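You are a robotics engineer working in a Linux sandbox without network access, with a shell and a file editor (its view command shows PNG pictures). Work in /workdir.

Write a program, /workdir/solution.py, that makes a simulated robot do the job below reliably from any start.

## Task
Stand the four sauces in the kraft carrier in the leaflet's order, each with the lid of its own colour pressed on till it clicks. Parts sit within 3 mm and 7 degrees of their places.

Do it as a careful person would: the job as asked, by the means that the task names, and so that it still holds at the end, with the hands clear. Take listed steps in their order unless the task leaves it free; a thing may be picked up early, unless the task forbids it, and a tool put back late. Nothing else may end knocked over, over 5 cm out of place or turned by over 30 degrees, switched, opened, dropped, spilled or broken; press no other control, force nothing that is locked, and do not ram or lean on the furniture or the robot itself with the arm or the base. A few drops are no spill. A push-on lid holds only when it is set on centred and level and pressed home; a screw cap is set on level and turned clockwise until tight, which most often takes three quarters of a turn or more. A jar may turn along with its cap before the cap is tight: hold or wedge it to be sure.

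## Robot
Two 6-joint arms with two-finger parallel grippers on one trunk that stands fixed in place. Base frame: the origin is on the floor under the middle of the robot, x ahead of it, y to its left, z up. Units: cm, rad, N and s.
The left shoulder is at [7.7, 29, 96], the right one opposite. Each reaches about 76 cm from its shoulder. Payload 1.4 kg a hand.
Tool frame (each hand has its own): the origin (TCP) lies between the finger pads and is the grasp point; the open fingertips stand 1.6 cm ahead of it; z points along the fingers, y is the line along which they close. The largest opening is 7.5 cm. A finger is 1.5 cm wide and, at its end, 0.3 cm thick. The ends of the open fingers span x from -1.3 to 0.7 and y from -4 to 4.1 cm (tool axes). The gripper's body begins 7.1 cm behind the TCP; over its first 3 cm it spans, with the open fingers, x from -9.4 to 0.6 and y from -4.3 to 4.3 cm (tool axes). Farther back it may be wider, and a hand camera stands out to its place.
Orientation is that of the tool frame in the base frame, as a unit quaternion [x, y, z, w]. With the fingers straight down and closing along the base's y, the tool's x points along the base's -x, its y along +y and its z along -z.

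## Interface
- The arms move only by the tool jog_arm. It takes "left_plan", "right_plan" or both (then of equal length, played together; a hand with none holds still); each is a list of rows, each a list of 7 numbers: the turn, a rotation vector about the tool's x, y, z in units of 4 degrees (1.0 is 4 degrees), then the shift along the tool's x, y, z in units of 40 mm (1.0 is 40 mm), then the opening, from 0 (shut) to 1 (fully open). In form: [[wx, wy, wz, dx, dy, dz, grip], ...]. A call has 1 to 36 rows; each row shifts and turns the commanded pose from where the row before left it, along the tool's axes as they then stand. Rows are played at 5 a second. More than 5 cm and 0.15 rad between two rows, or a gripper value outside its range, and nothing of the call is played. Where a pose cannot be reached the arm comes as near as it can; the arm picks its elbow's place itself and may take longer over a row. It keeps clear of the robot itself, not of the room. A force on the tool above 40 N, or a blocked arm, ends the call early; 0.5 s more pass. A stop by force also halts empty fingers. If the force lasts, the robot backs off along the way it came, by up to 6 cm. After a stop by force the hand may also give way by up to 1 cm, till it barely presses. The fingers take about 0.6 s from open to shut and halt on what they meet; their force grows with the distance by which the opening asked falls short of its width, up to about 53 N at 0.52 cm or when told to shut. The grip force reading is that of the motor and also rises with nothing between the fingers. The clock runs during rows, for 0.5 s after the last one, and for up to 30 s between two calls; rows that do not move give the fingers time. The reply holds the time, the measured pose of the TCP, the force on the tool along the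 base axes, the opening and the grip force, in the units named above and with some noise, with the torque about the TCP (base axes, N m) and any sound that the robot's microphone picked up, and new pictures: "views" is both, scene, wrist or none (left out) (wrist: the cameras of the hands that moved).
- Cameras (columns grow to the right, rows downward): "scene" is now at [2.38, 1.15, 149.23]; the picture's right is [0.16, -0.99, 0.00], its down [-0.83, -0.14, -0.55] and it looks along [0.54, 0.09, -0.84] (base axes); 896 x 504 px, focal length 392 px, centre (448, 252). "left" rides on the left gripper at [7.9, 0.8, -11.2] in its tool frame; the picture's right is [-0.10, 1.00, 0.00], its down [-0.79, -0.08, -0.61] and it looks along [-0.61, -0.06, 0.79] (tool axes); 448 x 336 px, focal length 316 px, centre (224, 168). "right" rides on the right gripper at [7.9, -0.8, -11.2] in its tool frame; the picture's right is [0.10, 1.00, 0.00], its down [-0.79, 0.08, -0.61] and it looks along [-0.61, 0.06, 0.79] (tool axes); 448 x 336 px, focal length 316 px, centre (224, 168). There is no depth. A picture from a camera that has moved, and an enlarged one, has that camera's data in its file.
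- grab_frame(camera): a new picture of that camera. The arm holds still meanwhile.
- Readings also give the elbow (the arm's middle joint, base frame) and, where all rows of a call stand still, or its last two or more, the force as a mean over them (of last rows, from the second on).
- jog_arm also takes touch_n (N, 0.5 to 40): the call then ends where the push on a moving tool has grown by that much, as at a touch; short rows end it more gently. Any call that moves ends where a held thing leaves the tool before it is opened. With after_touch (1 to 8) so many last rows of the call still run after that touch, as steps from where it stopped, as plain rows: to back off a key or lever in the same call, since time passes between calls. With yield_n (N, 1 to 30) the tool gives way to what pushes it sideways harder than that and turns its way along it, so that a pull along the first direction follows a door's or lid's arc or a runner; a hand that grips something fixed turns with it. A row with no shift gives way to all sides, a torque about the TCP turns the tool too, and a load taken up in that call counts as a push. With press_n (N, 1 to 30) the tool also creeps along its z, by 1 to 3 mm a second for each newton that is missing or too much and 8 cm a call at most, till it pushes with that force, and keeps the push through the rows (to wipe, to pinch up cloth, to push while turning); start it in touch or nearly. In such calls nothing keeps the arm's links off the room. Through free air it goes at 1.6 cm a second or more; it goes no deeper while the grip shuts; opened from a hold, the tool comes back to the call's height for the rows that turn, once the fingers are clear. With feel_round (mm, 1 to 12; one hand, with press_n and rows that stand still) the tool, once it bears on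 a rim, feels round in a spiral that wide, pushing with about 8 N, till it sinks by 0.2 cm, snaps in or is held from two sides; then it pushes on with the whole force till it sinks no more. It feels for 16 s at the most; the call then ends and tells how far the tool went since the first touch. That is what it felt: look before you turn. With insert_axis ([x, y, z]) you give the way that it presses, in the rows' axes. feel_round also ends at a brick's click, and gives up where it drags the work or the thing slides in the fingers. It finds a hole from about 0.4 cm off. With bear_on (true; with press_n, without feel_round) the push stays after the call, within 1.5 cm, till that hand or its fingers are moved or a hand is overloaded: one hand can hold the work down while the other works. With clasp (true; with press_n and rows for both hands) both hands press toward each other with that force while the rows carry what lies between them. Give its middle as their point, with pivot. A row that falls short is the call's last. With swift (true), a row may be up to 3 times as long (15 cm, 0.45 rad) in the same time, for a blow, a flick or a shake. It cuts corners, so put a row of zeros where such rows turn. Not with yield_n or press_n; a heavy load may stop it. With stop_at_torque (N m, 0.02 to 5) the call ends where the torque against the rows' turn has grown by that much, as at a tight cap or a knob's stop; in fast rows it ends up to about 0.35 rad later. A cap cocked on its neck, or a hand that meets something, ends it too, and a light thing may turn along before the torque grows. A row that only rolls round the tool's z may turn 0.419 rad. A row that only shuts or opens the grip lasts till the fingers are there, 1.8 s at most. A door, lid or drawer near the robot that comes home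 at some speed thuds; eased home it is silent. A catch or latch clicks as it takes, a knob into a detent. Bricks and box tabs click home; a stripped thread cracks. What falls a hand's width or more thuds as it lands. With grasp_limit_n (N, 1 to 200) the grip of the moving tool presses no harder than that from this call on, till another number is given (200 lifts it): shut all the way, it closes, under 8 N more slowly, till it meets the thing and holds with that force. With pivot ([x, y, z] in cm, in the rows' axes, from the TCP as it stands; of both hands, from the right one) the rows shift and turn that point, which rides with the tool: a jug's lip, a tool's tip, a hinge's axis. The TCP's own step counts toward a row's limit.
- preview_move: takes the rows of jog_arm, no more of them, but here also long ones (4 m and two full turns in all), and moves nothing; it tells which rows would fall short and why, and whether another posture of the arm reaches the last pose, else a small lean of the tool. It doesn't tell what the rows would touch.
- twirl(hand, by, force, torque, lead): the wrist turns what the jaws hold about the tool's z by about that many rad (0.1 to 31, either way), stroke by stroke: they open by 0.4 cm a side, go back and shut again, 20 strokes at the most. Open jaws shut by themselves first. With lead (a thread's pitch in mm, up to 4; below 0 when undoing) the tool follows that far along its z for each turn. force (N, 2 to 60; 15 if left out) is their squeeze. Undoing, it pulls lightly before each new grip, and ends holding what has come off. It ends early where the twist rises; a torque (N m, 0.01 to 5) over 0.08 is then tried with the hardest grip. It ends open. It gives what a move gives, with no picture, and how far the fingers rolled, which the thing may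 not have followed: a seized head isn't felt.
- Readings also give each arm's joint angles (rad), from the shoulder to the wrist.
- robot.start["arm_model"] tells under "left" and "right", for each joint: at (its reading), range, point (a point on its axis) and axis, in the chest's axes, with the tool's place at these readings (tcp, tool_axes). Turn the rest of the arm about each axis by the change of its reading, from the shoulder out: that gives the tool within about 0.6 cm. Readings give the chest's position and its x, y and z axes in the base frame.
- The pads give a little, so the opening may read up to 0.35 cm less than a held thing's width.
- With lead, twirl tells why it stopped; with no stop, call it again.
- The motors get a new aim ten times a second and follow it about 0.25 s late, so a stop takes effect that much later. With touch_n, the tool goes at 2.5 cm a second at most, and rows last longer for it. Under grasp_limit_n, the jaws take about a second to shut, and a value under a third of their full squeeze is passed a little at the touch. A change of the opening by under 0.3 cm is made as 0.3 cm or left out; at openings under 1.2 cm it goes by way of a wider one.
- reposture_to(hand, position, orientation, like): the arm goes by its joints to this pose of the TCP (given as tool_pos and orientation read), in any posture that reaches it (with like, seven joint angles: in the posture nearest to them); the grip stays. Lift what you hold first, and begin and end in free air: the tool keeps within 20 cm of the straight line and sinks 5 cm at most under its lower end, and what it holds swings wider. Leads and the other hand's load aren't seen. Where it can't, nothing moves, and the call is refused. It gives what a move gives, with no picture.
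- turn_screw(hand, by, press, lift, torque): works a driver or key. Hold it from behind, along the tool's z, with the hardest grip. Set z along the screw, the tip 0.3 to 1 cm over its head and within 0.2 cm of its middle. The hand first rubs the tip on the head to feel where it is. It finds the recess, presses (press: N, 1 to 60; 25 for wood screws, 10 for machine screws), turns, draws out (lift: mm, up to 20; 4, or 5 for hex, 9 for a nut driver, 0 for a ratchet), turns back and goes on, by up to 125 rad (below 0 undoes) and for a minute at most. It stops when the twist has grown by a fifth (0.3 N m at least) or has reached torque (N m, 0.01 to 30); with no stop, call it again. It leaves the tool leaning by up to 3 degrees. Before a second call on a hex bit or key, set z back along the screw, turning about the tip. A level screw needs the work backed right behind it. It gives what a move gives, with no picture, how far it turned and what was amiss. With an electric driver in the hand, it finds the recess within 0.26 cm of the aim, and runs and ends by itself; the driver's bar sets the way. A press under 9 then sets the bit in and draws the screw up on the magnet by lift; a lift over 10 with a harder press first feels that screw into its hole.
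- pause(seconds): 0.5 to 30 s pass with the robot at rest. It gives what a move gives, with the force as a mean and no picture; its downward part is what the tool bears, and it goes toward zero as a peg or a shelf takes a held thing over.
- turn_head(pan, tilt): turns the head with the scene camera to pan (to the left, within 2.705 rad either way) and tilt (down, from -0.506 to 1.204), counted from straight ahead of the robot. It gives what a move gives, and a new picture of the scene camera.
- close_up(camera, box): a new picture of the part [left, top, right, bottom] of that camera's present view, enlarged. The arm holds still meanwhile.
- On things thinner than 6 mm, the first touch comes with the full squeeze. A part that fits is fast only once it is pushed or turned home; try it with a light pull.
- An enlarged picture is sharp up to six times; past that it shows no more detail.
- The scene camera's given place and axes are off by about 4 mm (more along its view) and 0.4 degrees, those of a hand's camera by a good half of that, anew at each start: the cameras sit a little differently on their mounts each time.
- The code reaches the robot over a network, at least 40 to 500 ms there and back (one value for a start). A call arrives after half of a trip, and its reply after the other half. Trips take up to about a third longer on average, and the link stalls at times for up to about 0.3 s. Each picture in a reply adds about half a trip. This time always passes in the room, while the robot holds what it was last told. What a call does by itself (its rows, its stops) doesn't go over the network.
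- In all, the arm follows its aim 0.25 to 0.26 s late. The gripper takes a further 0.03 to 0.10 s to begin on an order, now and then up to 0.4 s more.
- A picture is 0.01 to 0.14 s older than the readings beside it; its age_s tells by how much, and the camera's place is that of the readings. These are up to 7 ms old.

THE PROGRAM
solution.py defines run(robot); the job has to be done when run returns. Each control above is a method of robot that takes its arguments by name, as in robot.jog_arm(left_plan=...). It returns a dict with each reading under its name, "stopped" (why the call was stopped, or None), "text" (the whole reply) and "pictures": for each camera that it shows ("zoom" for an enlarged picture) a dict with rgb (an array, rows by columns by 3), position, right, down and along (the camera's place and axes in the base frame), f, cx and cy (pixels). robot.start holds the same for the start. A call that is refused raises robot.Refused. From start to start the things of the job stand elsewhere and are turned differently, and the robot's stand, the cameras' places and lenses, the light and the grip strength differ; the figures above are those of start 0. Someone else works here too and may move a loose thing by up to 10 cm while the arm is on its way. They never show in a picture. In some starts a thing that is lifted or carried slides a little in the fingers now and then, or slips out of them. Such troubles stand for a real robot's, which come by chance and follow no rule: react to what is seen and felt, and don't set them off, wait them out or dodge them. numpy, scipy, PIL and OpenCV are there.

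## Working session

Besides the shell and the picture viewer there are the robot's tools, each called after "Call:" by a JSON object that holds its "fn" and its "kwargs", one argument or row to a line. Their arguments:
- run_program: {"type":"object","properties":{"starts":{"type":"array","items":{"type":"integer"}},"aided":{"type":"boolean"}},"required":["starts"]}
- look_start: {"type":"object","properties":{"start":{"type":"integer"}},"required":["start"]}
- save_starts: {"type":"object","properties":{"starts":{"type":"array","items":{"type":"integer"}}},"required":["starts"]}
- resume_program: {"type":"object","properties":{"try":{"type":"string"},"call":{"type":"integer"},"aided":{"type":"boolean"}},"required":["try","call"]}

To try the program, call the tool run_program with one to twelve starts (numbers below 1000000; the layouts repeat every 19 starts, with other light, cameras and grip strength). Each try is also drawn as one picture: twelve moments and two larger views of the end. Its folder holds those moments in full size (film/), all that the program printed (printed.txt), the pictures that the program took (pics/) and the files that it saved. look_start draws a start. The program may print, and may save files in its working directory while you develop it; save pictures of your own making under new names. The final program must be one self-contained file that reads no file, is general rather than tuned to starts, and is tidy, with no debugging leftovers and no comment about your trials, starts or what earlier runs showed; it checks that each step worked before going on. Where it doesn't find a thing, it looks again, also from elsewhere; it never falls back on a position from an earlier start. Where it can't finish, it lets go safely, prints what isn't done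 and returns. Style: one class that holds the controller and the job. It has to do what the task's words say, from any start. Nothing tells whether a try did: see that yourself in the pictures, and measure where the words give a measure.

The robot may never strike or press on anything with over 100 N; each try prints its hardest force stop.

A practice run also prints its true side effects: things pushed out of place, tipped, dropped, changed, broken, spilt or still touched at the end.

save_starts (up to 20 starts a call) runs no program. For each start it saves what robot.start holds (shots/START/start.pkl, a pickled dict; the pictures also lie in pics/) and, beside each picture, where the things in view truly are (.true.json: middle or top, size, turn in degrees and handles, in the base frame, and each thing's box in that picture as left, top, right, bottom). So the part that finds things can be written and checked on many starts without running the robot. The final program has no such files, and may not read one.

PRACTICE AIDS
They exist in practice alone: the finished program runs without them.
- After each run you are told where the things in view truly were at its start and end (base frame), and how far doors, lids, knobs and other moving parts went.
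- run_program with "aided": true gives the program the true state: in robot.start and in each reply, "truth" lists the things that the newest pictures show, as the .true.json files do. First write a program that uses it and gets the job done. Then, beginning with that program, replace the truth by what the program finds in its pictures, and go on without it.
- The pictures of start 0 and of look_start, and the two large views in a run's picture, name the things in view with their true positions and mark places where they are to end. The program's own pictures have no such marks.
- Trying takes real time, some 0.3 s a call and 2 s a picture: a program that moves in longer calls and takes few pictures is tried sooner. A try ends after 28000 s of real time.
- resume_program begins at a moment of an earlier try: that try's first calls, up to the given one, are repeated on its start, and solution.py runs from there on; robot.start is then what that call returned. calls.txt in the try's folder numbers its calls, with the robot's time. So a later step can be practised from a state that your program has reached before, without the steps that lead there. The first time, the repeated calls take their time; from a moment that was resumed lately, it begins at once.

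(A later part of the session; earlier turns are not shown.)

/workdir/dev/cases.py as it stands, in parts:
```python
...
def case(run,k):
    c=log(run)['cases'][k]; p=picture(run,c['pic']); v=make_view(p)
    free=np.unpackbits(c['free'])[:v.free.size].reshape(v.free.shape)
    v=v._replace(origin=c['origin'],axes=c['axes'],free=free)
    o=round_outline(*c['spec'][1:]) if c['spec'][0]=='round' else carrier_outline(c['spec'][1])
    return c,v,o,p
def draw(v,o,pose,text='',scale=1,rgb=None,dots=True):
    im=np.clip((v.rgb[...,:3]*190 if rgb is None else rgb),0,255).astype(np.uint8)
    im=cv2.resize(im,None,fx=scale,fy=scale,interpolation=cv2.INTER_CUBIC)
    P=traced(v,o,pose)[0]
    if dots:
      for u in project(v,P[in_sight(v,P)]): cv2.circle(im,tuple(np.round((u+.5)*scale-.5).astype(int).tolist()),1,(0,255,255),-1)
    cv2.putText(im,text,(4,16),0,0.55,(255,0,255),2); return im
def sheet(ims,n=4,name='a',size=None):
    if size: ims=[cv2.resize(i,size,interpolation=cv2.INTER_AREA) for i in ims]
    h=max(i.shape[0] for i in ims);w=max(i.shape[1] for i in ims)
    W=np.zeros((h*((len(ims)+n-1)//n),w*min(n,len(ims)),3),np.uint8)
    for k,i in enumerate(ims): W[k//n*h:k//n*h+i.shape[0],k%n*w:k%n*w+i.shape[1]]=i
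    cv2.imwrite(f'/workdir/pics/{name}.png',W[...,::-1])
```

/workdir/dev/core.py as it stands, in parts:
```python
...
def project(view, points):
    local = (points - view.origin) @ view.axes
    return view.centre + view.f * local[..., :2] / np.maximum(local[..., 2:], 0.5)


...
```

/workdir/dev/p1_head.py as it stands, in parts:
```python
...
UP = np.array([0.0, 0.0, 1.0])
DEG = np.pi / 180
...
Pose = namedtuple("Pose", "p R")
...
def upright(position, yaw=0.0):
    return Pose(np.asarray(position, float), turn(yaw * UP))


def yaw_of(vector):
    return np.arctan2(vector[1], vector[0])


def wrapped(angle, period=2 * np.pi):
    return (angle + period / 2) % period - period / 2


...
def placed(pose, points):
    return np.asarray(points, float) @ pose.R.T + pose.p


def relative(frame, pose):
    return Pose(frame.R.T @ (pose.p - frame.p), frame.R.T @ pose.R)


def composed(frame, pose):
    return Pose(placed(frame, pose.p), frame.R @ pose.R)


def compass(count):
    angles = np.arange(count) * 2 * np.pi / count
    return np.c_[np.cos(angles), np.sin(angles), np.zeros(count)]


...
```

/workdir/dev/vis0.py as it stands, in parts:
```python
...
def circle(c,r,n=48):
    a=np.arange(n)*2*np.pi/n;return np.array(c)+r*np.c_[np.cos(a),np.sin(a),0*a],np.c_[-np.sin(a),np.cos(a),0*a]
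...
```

```bash
cd /workdir/dev; python3 - <<'E'
from cases import *
ims=[]
for run,k in (('010_start0',70),('010_start13',76)):
    c,v,o,p=case(run,k); c2,v2,o2,_=case(run,k+1); g=Pose(*c2['fit'][0]); T=p['T']; tc=T['kraft cup carrier']; col=c['spec'][2]
    t=[t for n,t in T.items() if n.startswith(col) and 'portion' in n][0]
    yaw=yaw_of(g.R[:,0]); TC=upright([*tc['centre'][:2],78],yaw+wrapped(tc['yaw']*DEG-yaw,np.pi))
    cup=composed(g,relative(TC,upright(np.array(t['centre'])+1.7*UP)))
    im=draw(v2,o2,g,'',2)
    for r,z,cc in ((2.1,-0.22,(255,255,0)),(2.3,0,(255,0,255)),(1.8,-3.4,(255,0,255))):
        for u in project(v,placed(cup,compass(60)*r+z*UP)): cv2.circle(im,tuple(np.round((u+.5)*2-.5).astype(int).tolist()),1,cc,-1)
    ims.append(im); print(p['f'],p['cx'],p['cy'],p['args'],p['rgb'].shape,np.linalg.norm(cup.p-v.origin),np.linalg.norm(c['fit'][0][0]-v.origin))
sheet(ims,2)
E
```

```text
410.5 220.8 218.2 {'camera': 'left', 'box': [54, 0, 399, 258]} (336, 448, 3) 14.33469599447584 15.118087518247478
411.7 227.9 188.8 {'camera': 'left', 'box': [49, 23, 393, 281]} (336, 448, 3) 14.189097046406001 14.786005414746274
```

View /workdir/pics/a.png

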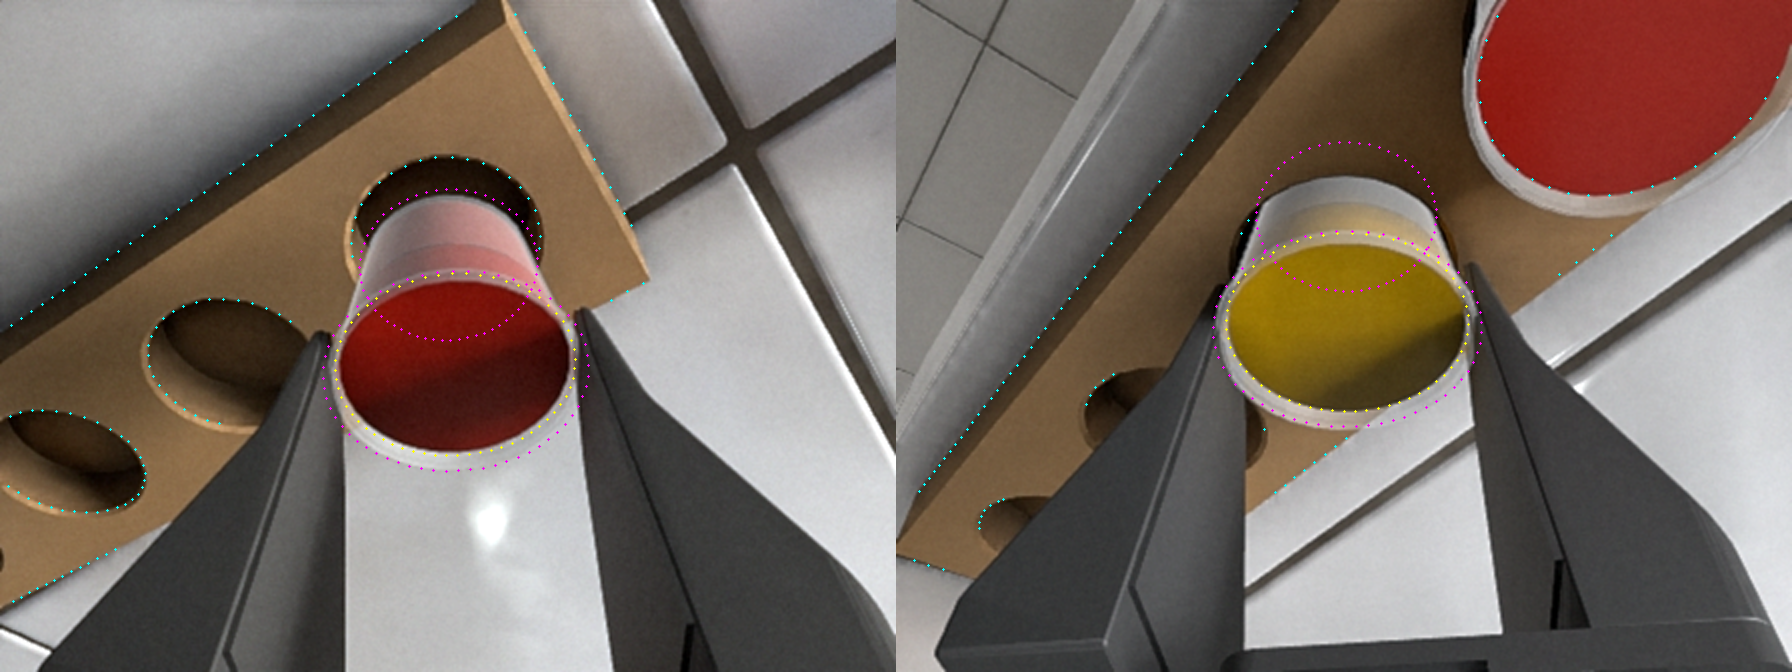

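```bash
cd /workdir/dev && cat build.sh && wc -l p*.py dev_tail.py && cat p1_head.py p2_vision.py
```

```text
#!/bin/bash
cd /workdir/dev; cat p1_head.py p2_vision.py p3_survey.py p4_arm.py p5_job.py > core.py
if [ -n "$1" ]; then cat core.py dev_tail.py $1 > ../solution.py; else cp core.py ../solution.py; fi
python3 -m py_compile ../solution.py
  109 p1_head.py
  208 p2_vision.py
  142 p3_survey.py
   81 p4_arm.py
  589 p5_job.py
   86 dev_tail.py
 1215 total
"""Stand four sauce cups in the kraft carrier in the leaflet's order and press their lids on.

The head camera reads the leaflet and finds the things. The arms' readings are some millimetres
and degrees off, so every grasp and every setting down is lined up in the hand camera's pictures,
by fitting the known shapes to their edges. Lengths are in cm, angles in rad, forces in N.
"""
import itertools
from collections import namedtuple

import cv2
import numpy as np
from scipy.ndimage import gaussian_filter1d, maximum_filter
from scipy.spatial.transform import Rotation

UP = np.array([0.0, 0.0, 1.0])
DEG = np.pi / 180

# The things. A cup's origin is the middle of its rim, a lid's the middle of its lower edge and
# the carrier's the middle of its top face. Rings are (radius, height).
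TABLE = 76.0
TRAY_HALF, TRAY_FLOOR, TRAY_RIM = 9.0, 0.4, 0.8
CARRIER_HALF, CARRIER_HEIGHT = np.array([12.75, 3.3]), 2.0
POCKETS, WEB = np.array([-9.3, -3.1, 3.1, 9.3]), 2.1
CUP_HEIGHT, LID_HEIGHT = 3.4, 1.0
RADIUS, FOOT = {"cup": 2.3, "lid": 2.5}, {"cup": CUP_HEIGHT, "lid": 0.0}
SEAT_HEIGHT = {"cup": 1.7, "lid": 0.9}
EDGE_RINGS = {"cup": [(2.1, -0.22), (2.15, 0.0)], "lid": [(2.5, 0.0), (2.5, 0.92), (2.42, 1.0)],
              "pocket": [(2.07, -0.12), (2.18, 0.0)]}
BODY_RINGS = {"cup": [(1.8, -CUP_HEIGHT), (2.3, 0.0)], "lid": [(2.5, 0.0), (2.5, LID_HEIGHT)]}
COLOURS = ("red", "yellow", "green", "black")
TINTS = {"red": (0.7, -0.5, -0.2), "yellow": (0.3, 0.4, -0.7), "green": (-0.4, 1.0, -0.6),
         "black": (-0.33, -0.34, -0.33), "kraft": (1.0, 0.3, -1.3)}

# The hand, in tool axes: a finger's corners as (x, thickness, z), and the body's front face.
FINGER = np.array([(0.7, 0.3, 1.6), (-0.6, 0.3, 1.6), (0.7, 1.5, -3.0), (0.7, 3.0, -6.5),
                   (-7.0, 3.0, -6.5), (-6.2, 1.2, -4.2)])
PALM = np.array([(x, y, z) for x in (-9.4, 0.6) for y in (-6.0, 6.0) for z in (-6.3, -8.0)])
FULL_OPENING = 7.5

Pose = namedtuple("Pose", "p R")
View = namedtuple("View", "rgb shades origin axes f centre free")
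Fit = namedtuple("Fit", "pose share seen")


# ---------------------------------------------------------------- geometry

def turn(vector):
    """Rotation matrix of a rotation vector."""
    return cv2.Rodrigues(np.asarray(vector, float))[0]


def turn_vector(matrix):
    return Rotation.from_matrix(matrix).as_rotvec()


def upright(position, yaw=0.0):
    return Pose(np.asarray(position, float), turn(yaw * UP))


def yaw_of(vector):
    return np.arctan2(vector[1], vector[0])


def wrapped(angle, period=2 * np.pi):
    return (angle + period / 2) % period - period / 2


def lean_of(R):
    return np.arccos(np.clip(R[2, 2], -1, 1))


def placed(pose, points):
    return np.asarray(points, float) @ pose.R.T + pose.p


def relative(frame, pose):
    return Pose(frame.R.T @ (pose.p - frame.p), frame.R.T @ pose.R)


def composed(frame, pose):
    return Pose(placed(frame, pose.p), frame.R @ pose.R)


def compass(count):
    angles = np.arange(count) * 2 * np.pi / count
    return np.c_[np.cos(angles), np.sin(angles), np.zeros(count)]


def rectangle(half):
    return np.array([(-1, -1, 0), (1, -1, 0), (1, 1, 0), (-1, 1, 0)]) * [*half, 0]


def body_points(kind, pose):
    return placed(pose, np.vstack([compass(24) * r + z * UP for r, z in BODY_RINGS[kind]]))



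def seat_of(carrier, kind, pocket):
    return composed(carrier, upright([POCKETS[pocket], 0, SEAT_HEIGHT[kind]]))


def outside_box(pose, half, points):
    """How far points lie outside a rectangle on the table; negative inside it."""
    beyond = np.abs((np.asarray(points) - pose.p) @ pose.R)[..., :2] - half
    return np.linalg.norm(np.maximum(beyond, 0), axis=-1) + np.minimum(beyond.max(axis=-1), 0)


CARRIER_RIM = np.vstack([np.linspace(a, b, 12) for a, b in itertools.combinations(
    rectangle(CARRIER_HALF), 2)])

# ---------------------------------------------------------------- pictures

def make_view(picture):
    """A picture with its camera; the colours are scaled so that the pale table reads 1."""
    rgb = picture["rgb"].astype(np.float32)
    pixels = rgb[::4, ::4].reshape(-1, 3)
    pixels = pixels[np.ptp(pixels, axis=1) < 0.3 * pixels.max(axis=1) + 1]
    level = pixels.mean(axis=1)
    low, high = np.percentile(level, [65, 92])
    white = np.median(pixels[(level >= low) & (level <= high)], axis=0) + 1
    axes = Rotation.from_matrix(np.c_[picture["right"], picture["down"], picture["along"]])
    return View(rgb / white, np.log(rgb / white + 0.15), np.array(picture["position"], float),
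                axes.as_matrix(), picture["f"], np.array([picture["cx"], picture["cy"]]) - 0.5,
                np.pad(np.ones(np.subtract(rgb.shape[:2], 6), np.uint8), 3))


def project(view, points):
    local = (points - view.origin) @ view.axes
    return view.centre + view.f * local[..., :2] / np.maximum(local[..., 2:], 0.5)


def sample(image, pixels):
    """Values of an image at pixels given as an array [a, b, 2]; zero outside it."""
    pixels = np.clip(pixels, -9, 9999).astype(np.float32)
    return cv2.remap(image, pixels, None, cv2.INTER_LINEAR)


def in_sight(view, points):
    return sample(view.free, project(view, points)[None])[0] > 0


def hidden(view, bodies, margin=0.2):
    """The view with convex bodies, each given by its corners, masked out."""
    free = view.free.copy()
    for corners in bodies:
        hull = cv2.convexHull(np.round(project(view, corners)).astype(np.int32))
        width = 2 * margin * view.f / np.linalg.norm(corners.mean(axis=0) - view.origin)
        cv2.fillConvexPoly(free, hull, 0)
        cv2.polylines(free, [hull], True, 0, int(width) + 1)
    return view._replace(free=free)


def likeness(rgb, colour):
    """How much each pixel has of a colour, from 0 to 1."""
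    r, g, b = np.moveaxis(rgb, -1, 0)
    top = rgb.max(axis=-1) + 0.03
    if colour == "red":
        value = (r - np.maximum(g, b) - np.maximum(g - b, 0)) / top / 0.5
    elif colour == "yellow":
        value = ((np.minimum(r, g) - b - np.abs(r - 1.2 * g)) / top - 0.15) / 0.35
    elif colour == "green":
        value = (g - np.maximum(r, b)) / top / 0.3
    elif colour == "black":
        value = np.minimum((0.7 - top) / 0.35, (0.5 - np.ptp(rgb, axis=-1) / top) / 0.25)
    else:
        value = np.minimum.reduce([((r - b) / top - 0.17) / 0.12, (0.8 - (r - b) / top) / 0.1,
                                   (g - b) / top / 0.1, (r - g) / top / 0.08])
    return np.clip(value, 0, 1).astype(np.float32)


# An outline is what a thing's edges look like from an eye given in the thing's own frame: points,
# their tangents (the thing lies to their left) and the tint that falls off across each edge.

def round_outline(kind, colour, offset=(0, 0, 0), count=72):
    radii, heights = np.array(EDGE_RINGS[kind]).T
    outward = compass(count)

    def outline(eye):
        eye = eye - offset
        scale = eye[2] / np.maximum(eye[2] - heights, 0.1)
        extent = np.outer(outward @ eye, 1 - scale) + radii * scale
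        ring = extent.argmax(axis=1) if kind == "lid" else extent.argmin(axis=1)
        points = outward * radii[ring, None] + np.outer(heights[ring], UP) + offset
        return points, np.cross(UP, outward), np.tile(TINTS[colour], (count, 1))
    return outline


def carrier_outline(contents):
    """The carrier with what it holds, given as {pocket: (kind, colour)}."""
    corners, rounds = rectangle(CARRIER_HALF), []
    for k, x in enumerate(POCKETS):
        kind, colour = contents.get(k, ("pocket", "black"))
        rounds.append(round_outline(kind, colour, (x, 0, SEAT_HEIGHT.get(kind, 0)), 40))

    def outline(eye):
        parts, owners = [thing(eye) for thing in rounds], np.repeat(range(4), 40)
        for a, b in zip(corners, np.roll(corners, -1, axis=0)):
            count = int(np.linalg.norm(b - a) / 0.4)
            along = (b - a) / np.linalg.norm(b - a)
            side = a + np.outer((np.arange(count) + 0.5) / count, b - a)
            faces_eye = (eye - a) @ np.cross(along, UP) > 0
            parts.append((side - faces_eye * CARRIER_HEIGHT * UP, np.tile(along, (count, 1)),
                          np.tile(TINTS["kraft"], (count, 1))))
            owners = np.r_[owners, [-1] * count]
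        points, tangents, tints = map(np.vstack, zip(*parts))
        shown = np.ones(len(points), bool)
        for k, (kind, _) in contents.items():
            for height in np.linspace(0, 1.9, 5):
                rays = points + (eye - points) * (height - points[:, 2:]) / (eye[2] - points[:, 2:])
                covered = np.hypot(rays[:, 0] - POCKETS[k], rays[:, 1]) < RADIUS[kind] + 0.15
                shown &= ~covered | (owners == k) | (points[:, 2] > height)
        return points[shown], tangents[shown], tints[shown]
    return outline


def traced(view, outline, pose):
    """An outline's points, with their outward normals in the picture and their tints."""
    points, tangents, tints = outline(pose.R.T @ (view.origin - pose.p))
    points = placed(pose, points)
    step = project(view, points + 0.01 * tangents @ pose.R.T) - project(view, points)
    step /= np.linalg.norm(step, axis=1, keepdims=True) + 1e-9
    return points, np.c_[-step[:, 1], step[:, 0]], tints


def search(view, outline, pose, span, yaws, step=0.2):
    """Poses round the given one whose outlines lie on edges, the best first."""
    ray = pose.p - view.origin
    blur = max(0.5 * step * view.f / np.linalg.norm(ray), 0.8)
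    soft = cv2.GaussianBlur(view.shades, (0, 0), blur)
    slopes = [cv2.Sobel(soft, -1, *order) * blur / 8 for order in ((1, 0), (0, 1))]
    ray /= np.linalg.norm(ray)
    ticks = step * np.arange(-np.ceil(span / step), np.ceil(span / step) + 1)
    shifts = np.array(list(itertools.product(ticks, ticks))) @ np.cross(ray, view.axes.T[:2])
    found = []
    for yaw, depth in itertools.product(yaws, np.linspace(-0.7, 0.7, 3 + 2 * (span > 1)) * span):
        moved = Pose(pose.p + depth * ray, turn(yaw * UP) @ pose.R)
        points, normals, tints = (part[::2] for part in traced(view, outline, moved))
        pixels = project(view, points + shifts[:, None])
        fall = -sum(np.sum(sample(slope, pixels) * tints, axis=2) * normal
                    for slope, normal in zip(slopes, normals.T))
        free = sample(view.free, pixels)
        evidence = np.clip(fall / (np.abs(fall) + 0.05), -0.2, 1) * free
        scores = evidence.sum(axis=1) / (free.sum(axis=1) + 0.2 * len(points))
        scores -= 0.01 * np.linalg.norm(shifts, axis=1)
        found.append((scores.max(), Pose(moved.p + shifts[scores.argmax()], moved.R)))
    return [pose for _, pose in sorted(found, key=lambda item: -item[0])]


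def find_edges(view, pixels, normals, tints, reach):
    """Along each normal: how far off the tint falls most steeply, and whether that is an edge."""
    steps = np.arange(-np.ceil(reach) - 2, np.ceil(reach) + 2.1, 0.5)
    line = pixels[:, None] + steps[:, None] * normals[:, None]
    across = np.c_[-normals[:, 1], normals[:, 0]][:, None]
    shades = sum(sample(view.shades, line + k * across) for k in (-2, -1, 0, 1, 2)) / 5
    fall = -gaussian_filter1d(np.sum(shades * tints[:, None], axis=2), 1.8, axis=1, order=1)
    merit = fall * sample(view.free, line) / (1 + (steps / (1.5 * reach)) ** 2)
    rows, k = np.arange(len(pixels)), merit[:, 4:-4].argmax(axis=1) + 4
    before, peak, after = fall[rows, k - 1], fall[rows, k], fall[rows, k + 1]
    fine = np.clip(0.5 * (before - after) / np.minimum(before - 2 * peak + after, -1e-9), -1, 1)
    sharp = (peak > 0.01) & (peak >= np.maximum(before, after))
    return steps[k] + 0.5 * fine, sharp


def refine(view, outline, pose, expected, doubt, reaches=(0.4, 0.25, 0.15, 0.1)):
    """Fit a pose to the edges near its outline.

    The expected pose counts too, with a doubt given as (sideways, in height, in lean, in yaw).
    The fit tells the share of the visible outline that lies on edges, and how much is visible.
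    """
    firmness = 1 / np.repeat(doubt, [2, 1, 2, 1]) ** 2
    per_cm = view.f / np.linalg.norm(pose.p - view.origin)
    grain = max(0.025, 0.5 / per_cm)
    for reach in reaches:
        points, normals, tints = traced(view, outline, pose)
        seen = in_sight(view, points)
        if seen.sum() < 8:
            return Fit(pose, 0.0, 0.0)
        points, normals = points[seen], normals[seen]
        pixels = project(view, points)
        offsets, sharp = find_edges(view, pixels, normals, tints[seen], max(reach * per_cm, 1.5))
        edges, local = pixels + offsets[:, None] * normals, (points - pose.p) @ pose.R
        for width in np.geomspace(max(reach, grain), max(reach / 3, grain), 5):
            points = placed(pose, local)
            pixels = project(view, points)
            depth = (points - view.origin) @ view.axes[:, 2]
            miss = np.sum((pixels - edges) * normals, axis=1) * depth / view.f
            pull = np.c_[normals, -np.sum(normals * (pixels - view.centre), axis=1) / view.f]
            pull = pull @ view.axes.T
            jacobian = np.c_[pull, np.cross(points - pose.p, pull)]
            weighted = jacobian.T * sharp / (1 + (miss / width) ** 2) ** 2 * 0.3 / grain ** 2
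            off = np.r_[pose.p - expected.p, turn_vector(pose.R @ expected.R.T)]
            change = -np.linalg.solve(weighted @ jacobian + np.diag(firmness),
                                      weighted @ miss + firmness * off)
            pose = Pose(pose.p + change[:3], turn(change[3:]) @ pose.R)
    return Fit(pose, np.mean(sharp & (np.abs(miss) < 2 * grain)), seen.mean())


def locate(view, outline, expected, span, doubt, yaws=(0,)):
    """The best fit of an outline within a span of where it is expected."""
    guesses = [expected] + search(view, outline, expected, span, yaws)[:6]
    fits = [refine(view, outline, guess, expected, doubt) for guess in guesses]
    return max(fits, key=lambda fit: fit.share * fit.seen / (fit.seen + 0.1))


def colour_of(view, kind, pose):
    """The colour of a cup's sauce or of a lid's top, or None."""
    top = EDGE_RINGS[kind][0 if kind == "cup" else -1][1]
    points = placed(pose, np.vstack([compass(24) * r for r in (0.6, 1.2, 1.7)]) + top * UP)
    points = points[in_sight(view, points)]
    if len(points) < 6:
        return None
    rgb = sample(view.rgb, project(view, points)[None])[0]
    amounts = {colour: np.percentile(likeness(rgb, colour), 75) for colour in COLOURS}
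    amounts["black"] *= 0.6
    colour = max(amounts, key=amounts.get)
    return colour if amounts[colour] > 0.2 else None
```

```bash
cd /workdir/dev && cat p3_survey.py p4_arm.py
```

```text
# ---------------------------------------------------------------- the table from the head camera

CELL = 0.25
TABLE_X, TABLE_Y = np.arange(8, 76, CELL), np.arange(-62, 54, CELL)


def from_above(view, height):
    """The work area at a height, as a map with rows along x and columns along y."""
    x, y = np.meshgrid(TABLE_X, TABLE_Y, indexing="ij")
    return sample(view.rgb, project(view, np.dstack([x, y, np.full_like(x, height)])))


def stencil(half, yaw=0.0):
    """The coordinates of the cells round a point, in axes turned by yaw."""
    ticks = np.arange(-half, half + CELL / 2, CELL)
    x, y = np.meshgrid(ticks, ticks, indexing="ij")
    return x * np.cos(yaw) + y * np.sin(yaw), y * np.cos(yaw) - x * np.sin(yaw)


def contrast(image, inside, outside):
    return cv2.filter2D(image, -1, (inside / inside.sum() - outside / outside.sum()))


def peaks(scores, least, height):
    """The places of a map's peaks, the highest first."""
    rows, columns = np.nonzero((scores == maximum_filter(scores, 13)) & (scores > least))
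    order = np.argsort(-scores[rows, columns])
    return [np.array([TABLE_X[rows[k]], TABLE_Y[columns[k]], height]) for k in order]


def spot_carrier(view):
    """The carrier's rough pose: a kraft bar of its size with no kraft round it."""
    kraft = likeness(from_above(view, TABLE + CARRIER_HEIGHT - 0.5), "kraft")
    best = (0.3, None)
    for yaw in np.arange(0, 180, 6) * DEG:
        x, y = stencil(16, yaw)
        beyond = np.maximum(np.abs(x) - CARRIER_HALF[0], np.abs(y) - CARRIER_HALF[1])
        solid = (beyond < 0) & (np.hypot(x[..., None] - POCKETS, y[..., None]).min(axis=2) > 2.2)
        scores = contrast(kraft, solid, (beyond > 0.6) & (beyond < 2.5))
        if scores.max() > best[0]:
            best = (scores.max(), upright(peaks(scores, 0, TABLE + CARRIER_HEIGHT)[0], yaw))
    return best[1]


def spot_colour(view, colour):
    """The rough places of patches of a colour that stand out all round, the clearest first."""
    above = from_above(view, TABLE + 2.3)
    steps = np.round(compass(12)[:, :2] * 3.4 / CELL).astype(int)
    tinted = np.log(above + 0.15) @ np.float32(TINTS[colour])
    inside, soft = (cv2.GaussianBlur(tinted, (0, 0), blur / CELL) for blur in (1.0, 0.3))
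    falls = np.sort([inside - np.roll(soft, step, (0, 1)) for step in steps], axis=0)
    scores = falls[1:5].mean(axis=0) * cv2.blur(likeness(above, colour), (11, 11))
    return peaks(scores, 0.08, TABLE + 2.3)


def loose_thing(view, colour, spot):
    """Whether a patch of colour is a cup or a lid, or neither (None), and its fit."""
    fits = {}
    for kind in RADIUS:
        height = TABLE + TRAY_FLOOR + FOOT[kind]
        middle = height + np.mean([z for _, z in EDGE_RINGS[kind]])
        ray = (spot - view.origin) * (middle - view.origin[2]) / (spot[2] - view.origin[2])
        fits[kind] = locate(view, round_outline(kind, colour),
                            upright([*(view.origin + ray)[:2], height]), 1.0,
                            (2.0, 0.3, 0.3 * DEG, 1.0))
    kind = max(fits, key=lambda kind: fits[kind].share)
    fit = fits[kind]
    clear = fit.share > 0.5 and fit.seen > 0.6 and colour_of(view, kind, fit.pose) == colour
    return kind if clear else None, fit


def seated_thing(view, carrier, pocket):
    """What sits on top in a pocket, centred and level, as (kind, colour); or None."""
    best = (0.5, None)
    for kind in RADIUS:
        seat = seat_of(carrier, kind, pocket)
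        colour = colour_of(view, kind, seat)
        if colour:
            fit = refine(view, round_outline(kind, colour), seat, seat, (0.3, 0.1, 1 * DEG, 1.0))
            if fit.share > best[0] and np.linalg.norm(fit.pose.p - seat.p) < 0.3:
                best = (fit.share, (kind, colour))
    return best[1]


def spot_tray(view, contents):
    """The pose of the square tray round some things: its four rims all have to show."""
    grey = cv2.GaussianBlur(np.log(from_above(view, TABLE + TRAY_RIM).mean(axis=2) + 0.1),
                            (0, 0), 0.7)
    slopes = np.array([cv2.Sobel(grey, -1, 0, 1), cv2.Sobel(grey, -1, 1, 0)]) / 8
    middle = np.median(contents, axis=0)
    ticks = np.arange(-4, 4.1, CELL)
    centres = np.array([(x, y) for x in ticks for y in ticks]) + middle[:2]
    best = (-1, None)
    for yaw in np.arange(0, 90, 2) * DEG:
        sides = []
        for outward in compass(4)[:, :2] @ turn(yaw * UP)[:2, :2].T:
            along = np.array([-outward[1], outward[0]])
            across = np.abs(np.tensordot(outward, slopes, 1))
            edge = across / (across + 2 * np.abs(np.tensordot(along, slopes, 1)) + 0.03)
            rim = (TRAY_HALF - 0.2) * outward + np.outer(np.linspace(-7.5, 7.5, 24), along)
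            cells = (centres[:, None] + rim - [TABLE_X[0], TABLE_Y[0]]) / CELL
            edge = cv2.blur(edge.astype(np.float32), (3, 3))
            sides.append(sample(edge, cells[..., ::-1]).mean(axis=1))
        scores = np.prod(sides, axis=0)
        if scores.max() > best[0]:
            best = (scores.max(), upright([*centres[scores.argmax()], TABLE], yaw))
    return best[1]


def spot_table_edge(view, inside):
    """The x of the table's near edge, going from x = inside toward the dark floor."""
    strip = from_above(view, TABLE)[:, np.abs(TABLE_Y) < 14].max(axis=2)
    level = gaussian_filter1d(np.median(strip, axis=1), 2)
    top = np.median(level[(TABLE_X > inside - 2) & (TABLE_X < inside + 10)])
    dark = TABLE_X[(level < 0.55 * top) & (TABLE_X < inside)]
    return min(dark.max() + 2.0, inside) if len(dark) else inside


def read_order(view):
    """The colours, left to right, of the largest even row of four discs on the leaflet."""
    maps = {colour: likeness(view.rgb, colour) for colour in COLOURS}
    discs = {}
    for colour in ("red", "green"):
        _, _, boxes, middles = cv2.connectedComponentsWithStats((maps[colour] > 0.5).view(np.uint8))
        discs[colour] = [(middle, w) for (_, _, w, h, area), middle in zip(boxes[1:], middles[1:])
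                         if w > 6 and 0.6 < h / w < 1.3 and area > 0.6 * w * h]
    spots = np.vstack([compass(8)[:, :2] * r for r in (0.12, 0.25)])
    best = (0, None)
    for (red, width), (green, other) in itertools.product(discs["red"], discs["green"]):
        for order in itertools.permutations(COLOURS):
            pitch = (green - red) / (order.index("green") - order.index("red"))
            if not (1.05 < pitch[0] / width < 1.6 and abs(pitch[1]) < 0.4 * pitch[0]
                    and 0.75 < other / width < 1.33):
                continue
            match = min(sample(maps[colour], (red + (k - order.index("red")) * pitch
                                              + width * spots)[None]).mean()
                        for k, colour in enumerate(order))
            if match > 0.45 and match * width > best[0]:
                best = (match * width, order)
    return best[1]


# ---------------------------------------------------------------- the arm's model

JOINTS = [0, 1, 3, 4, 5, 6]
Chain = namedtuple("Chain", "rest low high points axes tool")


def make_chain(start, hand):
    model = start["arm_model"][hand]
    chest = Pose(np.array(start["chest position"]), np.array(start["chest axes"]).T)
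    rest, limits, points, axes = (np.array(model[key])[JOINTS]
                                  for key in ("at", "range", "point", "axis"))
    axes = axes / np.linalg.norm(axes, axis=1, keepdims=True)
    tool = Pose(np.array(model["tcp"]),
                Rotation.from_matrix(np.array(model["tool_axes"]).T).as_matrix())
    margin = np.array([0.1, 0.1, 0.45, 0.12, 0.2, 0.2])
    return Chain(rest, limits[:, 0] + margin, limits[:, 1] - margin, placed(chest, points),
                 axes @ chest.R.T, composed(chest, tool))


def forward(chain, angles):
    """The tool's pose, and how it moves and turns with each joint."""
    link, points, axes = upright([0, 0, 0]), [], []
    for point, axis, angle in zip(chain.points, chain.axes, angles - chain.rest):
        point, axis = placed(link, point), link.R @ axis
        R = turn(axis * angle)
        link = Pose(R @ (link.p - point) + point, R @ link.R)
        points.append(point)
        axes.append(axis)
    tool = composed(link, chain.tool)
    return tool, np.vstack([np.cross(axes, tool.p - points).T, np.transpose(axes)])


def inverse(chain, goal, angles):
    """Joint angles near the given ones that put the tool at the goal, or None."""
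    scale = np.array([1, 1, 1, 20, 20, 20])
    for _ in range(30):
        tool, jacobian = forward(chain, angles)
        miss = np.r_[goal.p - tool.p, turn_vector(goal.R @ tool.R.T)] * scale
        if np.linalg.norm(miss) < 0.002:
            return angles
        jacobian = jacobian * scale[:, None]
        change = np.linalg.solve(jacobian.T @ jacobian + 0.3 * np.eye(6), jacobian.T @ miss)
        angles = angles + change * min(1, 0.3 / np.abs(change).max())
        angles[2] = max(angles[2], 0.1)
    return None


def tool_axes(heading, lean):
    """Fingers down and closing level, their tips leaning toward the heading, away from the camera."""
    return turn(heading * UP) @ turn([0, np.pi - lean, 0])



def grasp_pose(kind, pose, R, rise=0.0):
    point, height = GRASP[kind]
    return Pose(pose.p + (height + rise) * UP - R @ point, R)


def finger_tips(opening):
    """Points on the outsides of the fingers' last two centimetres."""
    return np.array([(x, side * (opening / 2 + 0.3 + 0.26 * back), 1.6 - back)
                     for back in np.linspace(0, 2, 5) for side in (-1, 1)
                     for x in np.linspace(0.7, -0.6 - back, 4)])


def carrier_holds(contents):
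    """Ways to hold the carrier, the handiest first: the tool's pose on it and the width held.

    The fingers take it across its width, or by the web between two empty pockets.
    """
    holds = []
    for lean, x in itertools.product(LEANS, (0, -3.1, 3.1, -6.2, 6.2, -10, 10)):
        ways = [(0, 2 * CARRIER_HALF[1]), (np.pi, 2 * CARRIER_HALF[1])]
        beside = np.flatnonzero(np.abs(POCKETS - x) < 3.2)
        if len(beside) == 2 and not set(beside) & set(contents):
            ways += [(np.pi / 2, WEB), (-np.pi / 2, WEB)]
        for heading, width in ways:
            R = tool_axes(heading, lean)
            holds.append((Pose(np.array([x, 0, -0.8]) - R @ [-0.1, 0, 1.6], R), width))
    return holds
```

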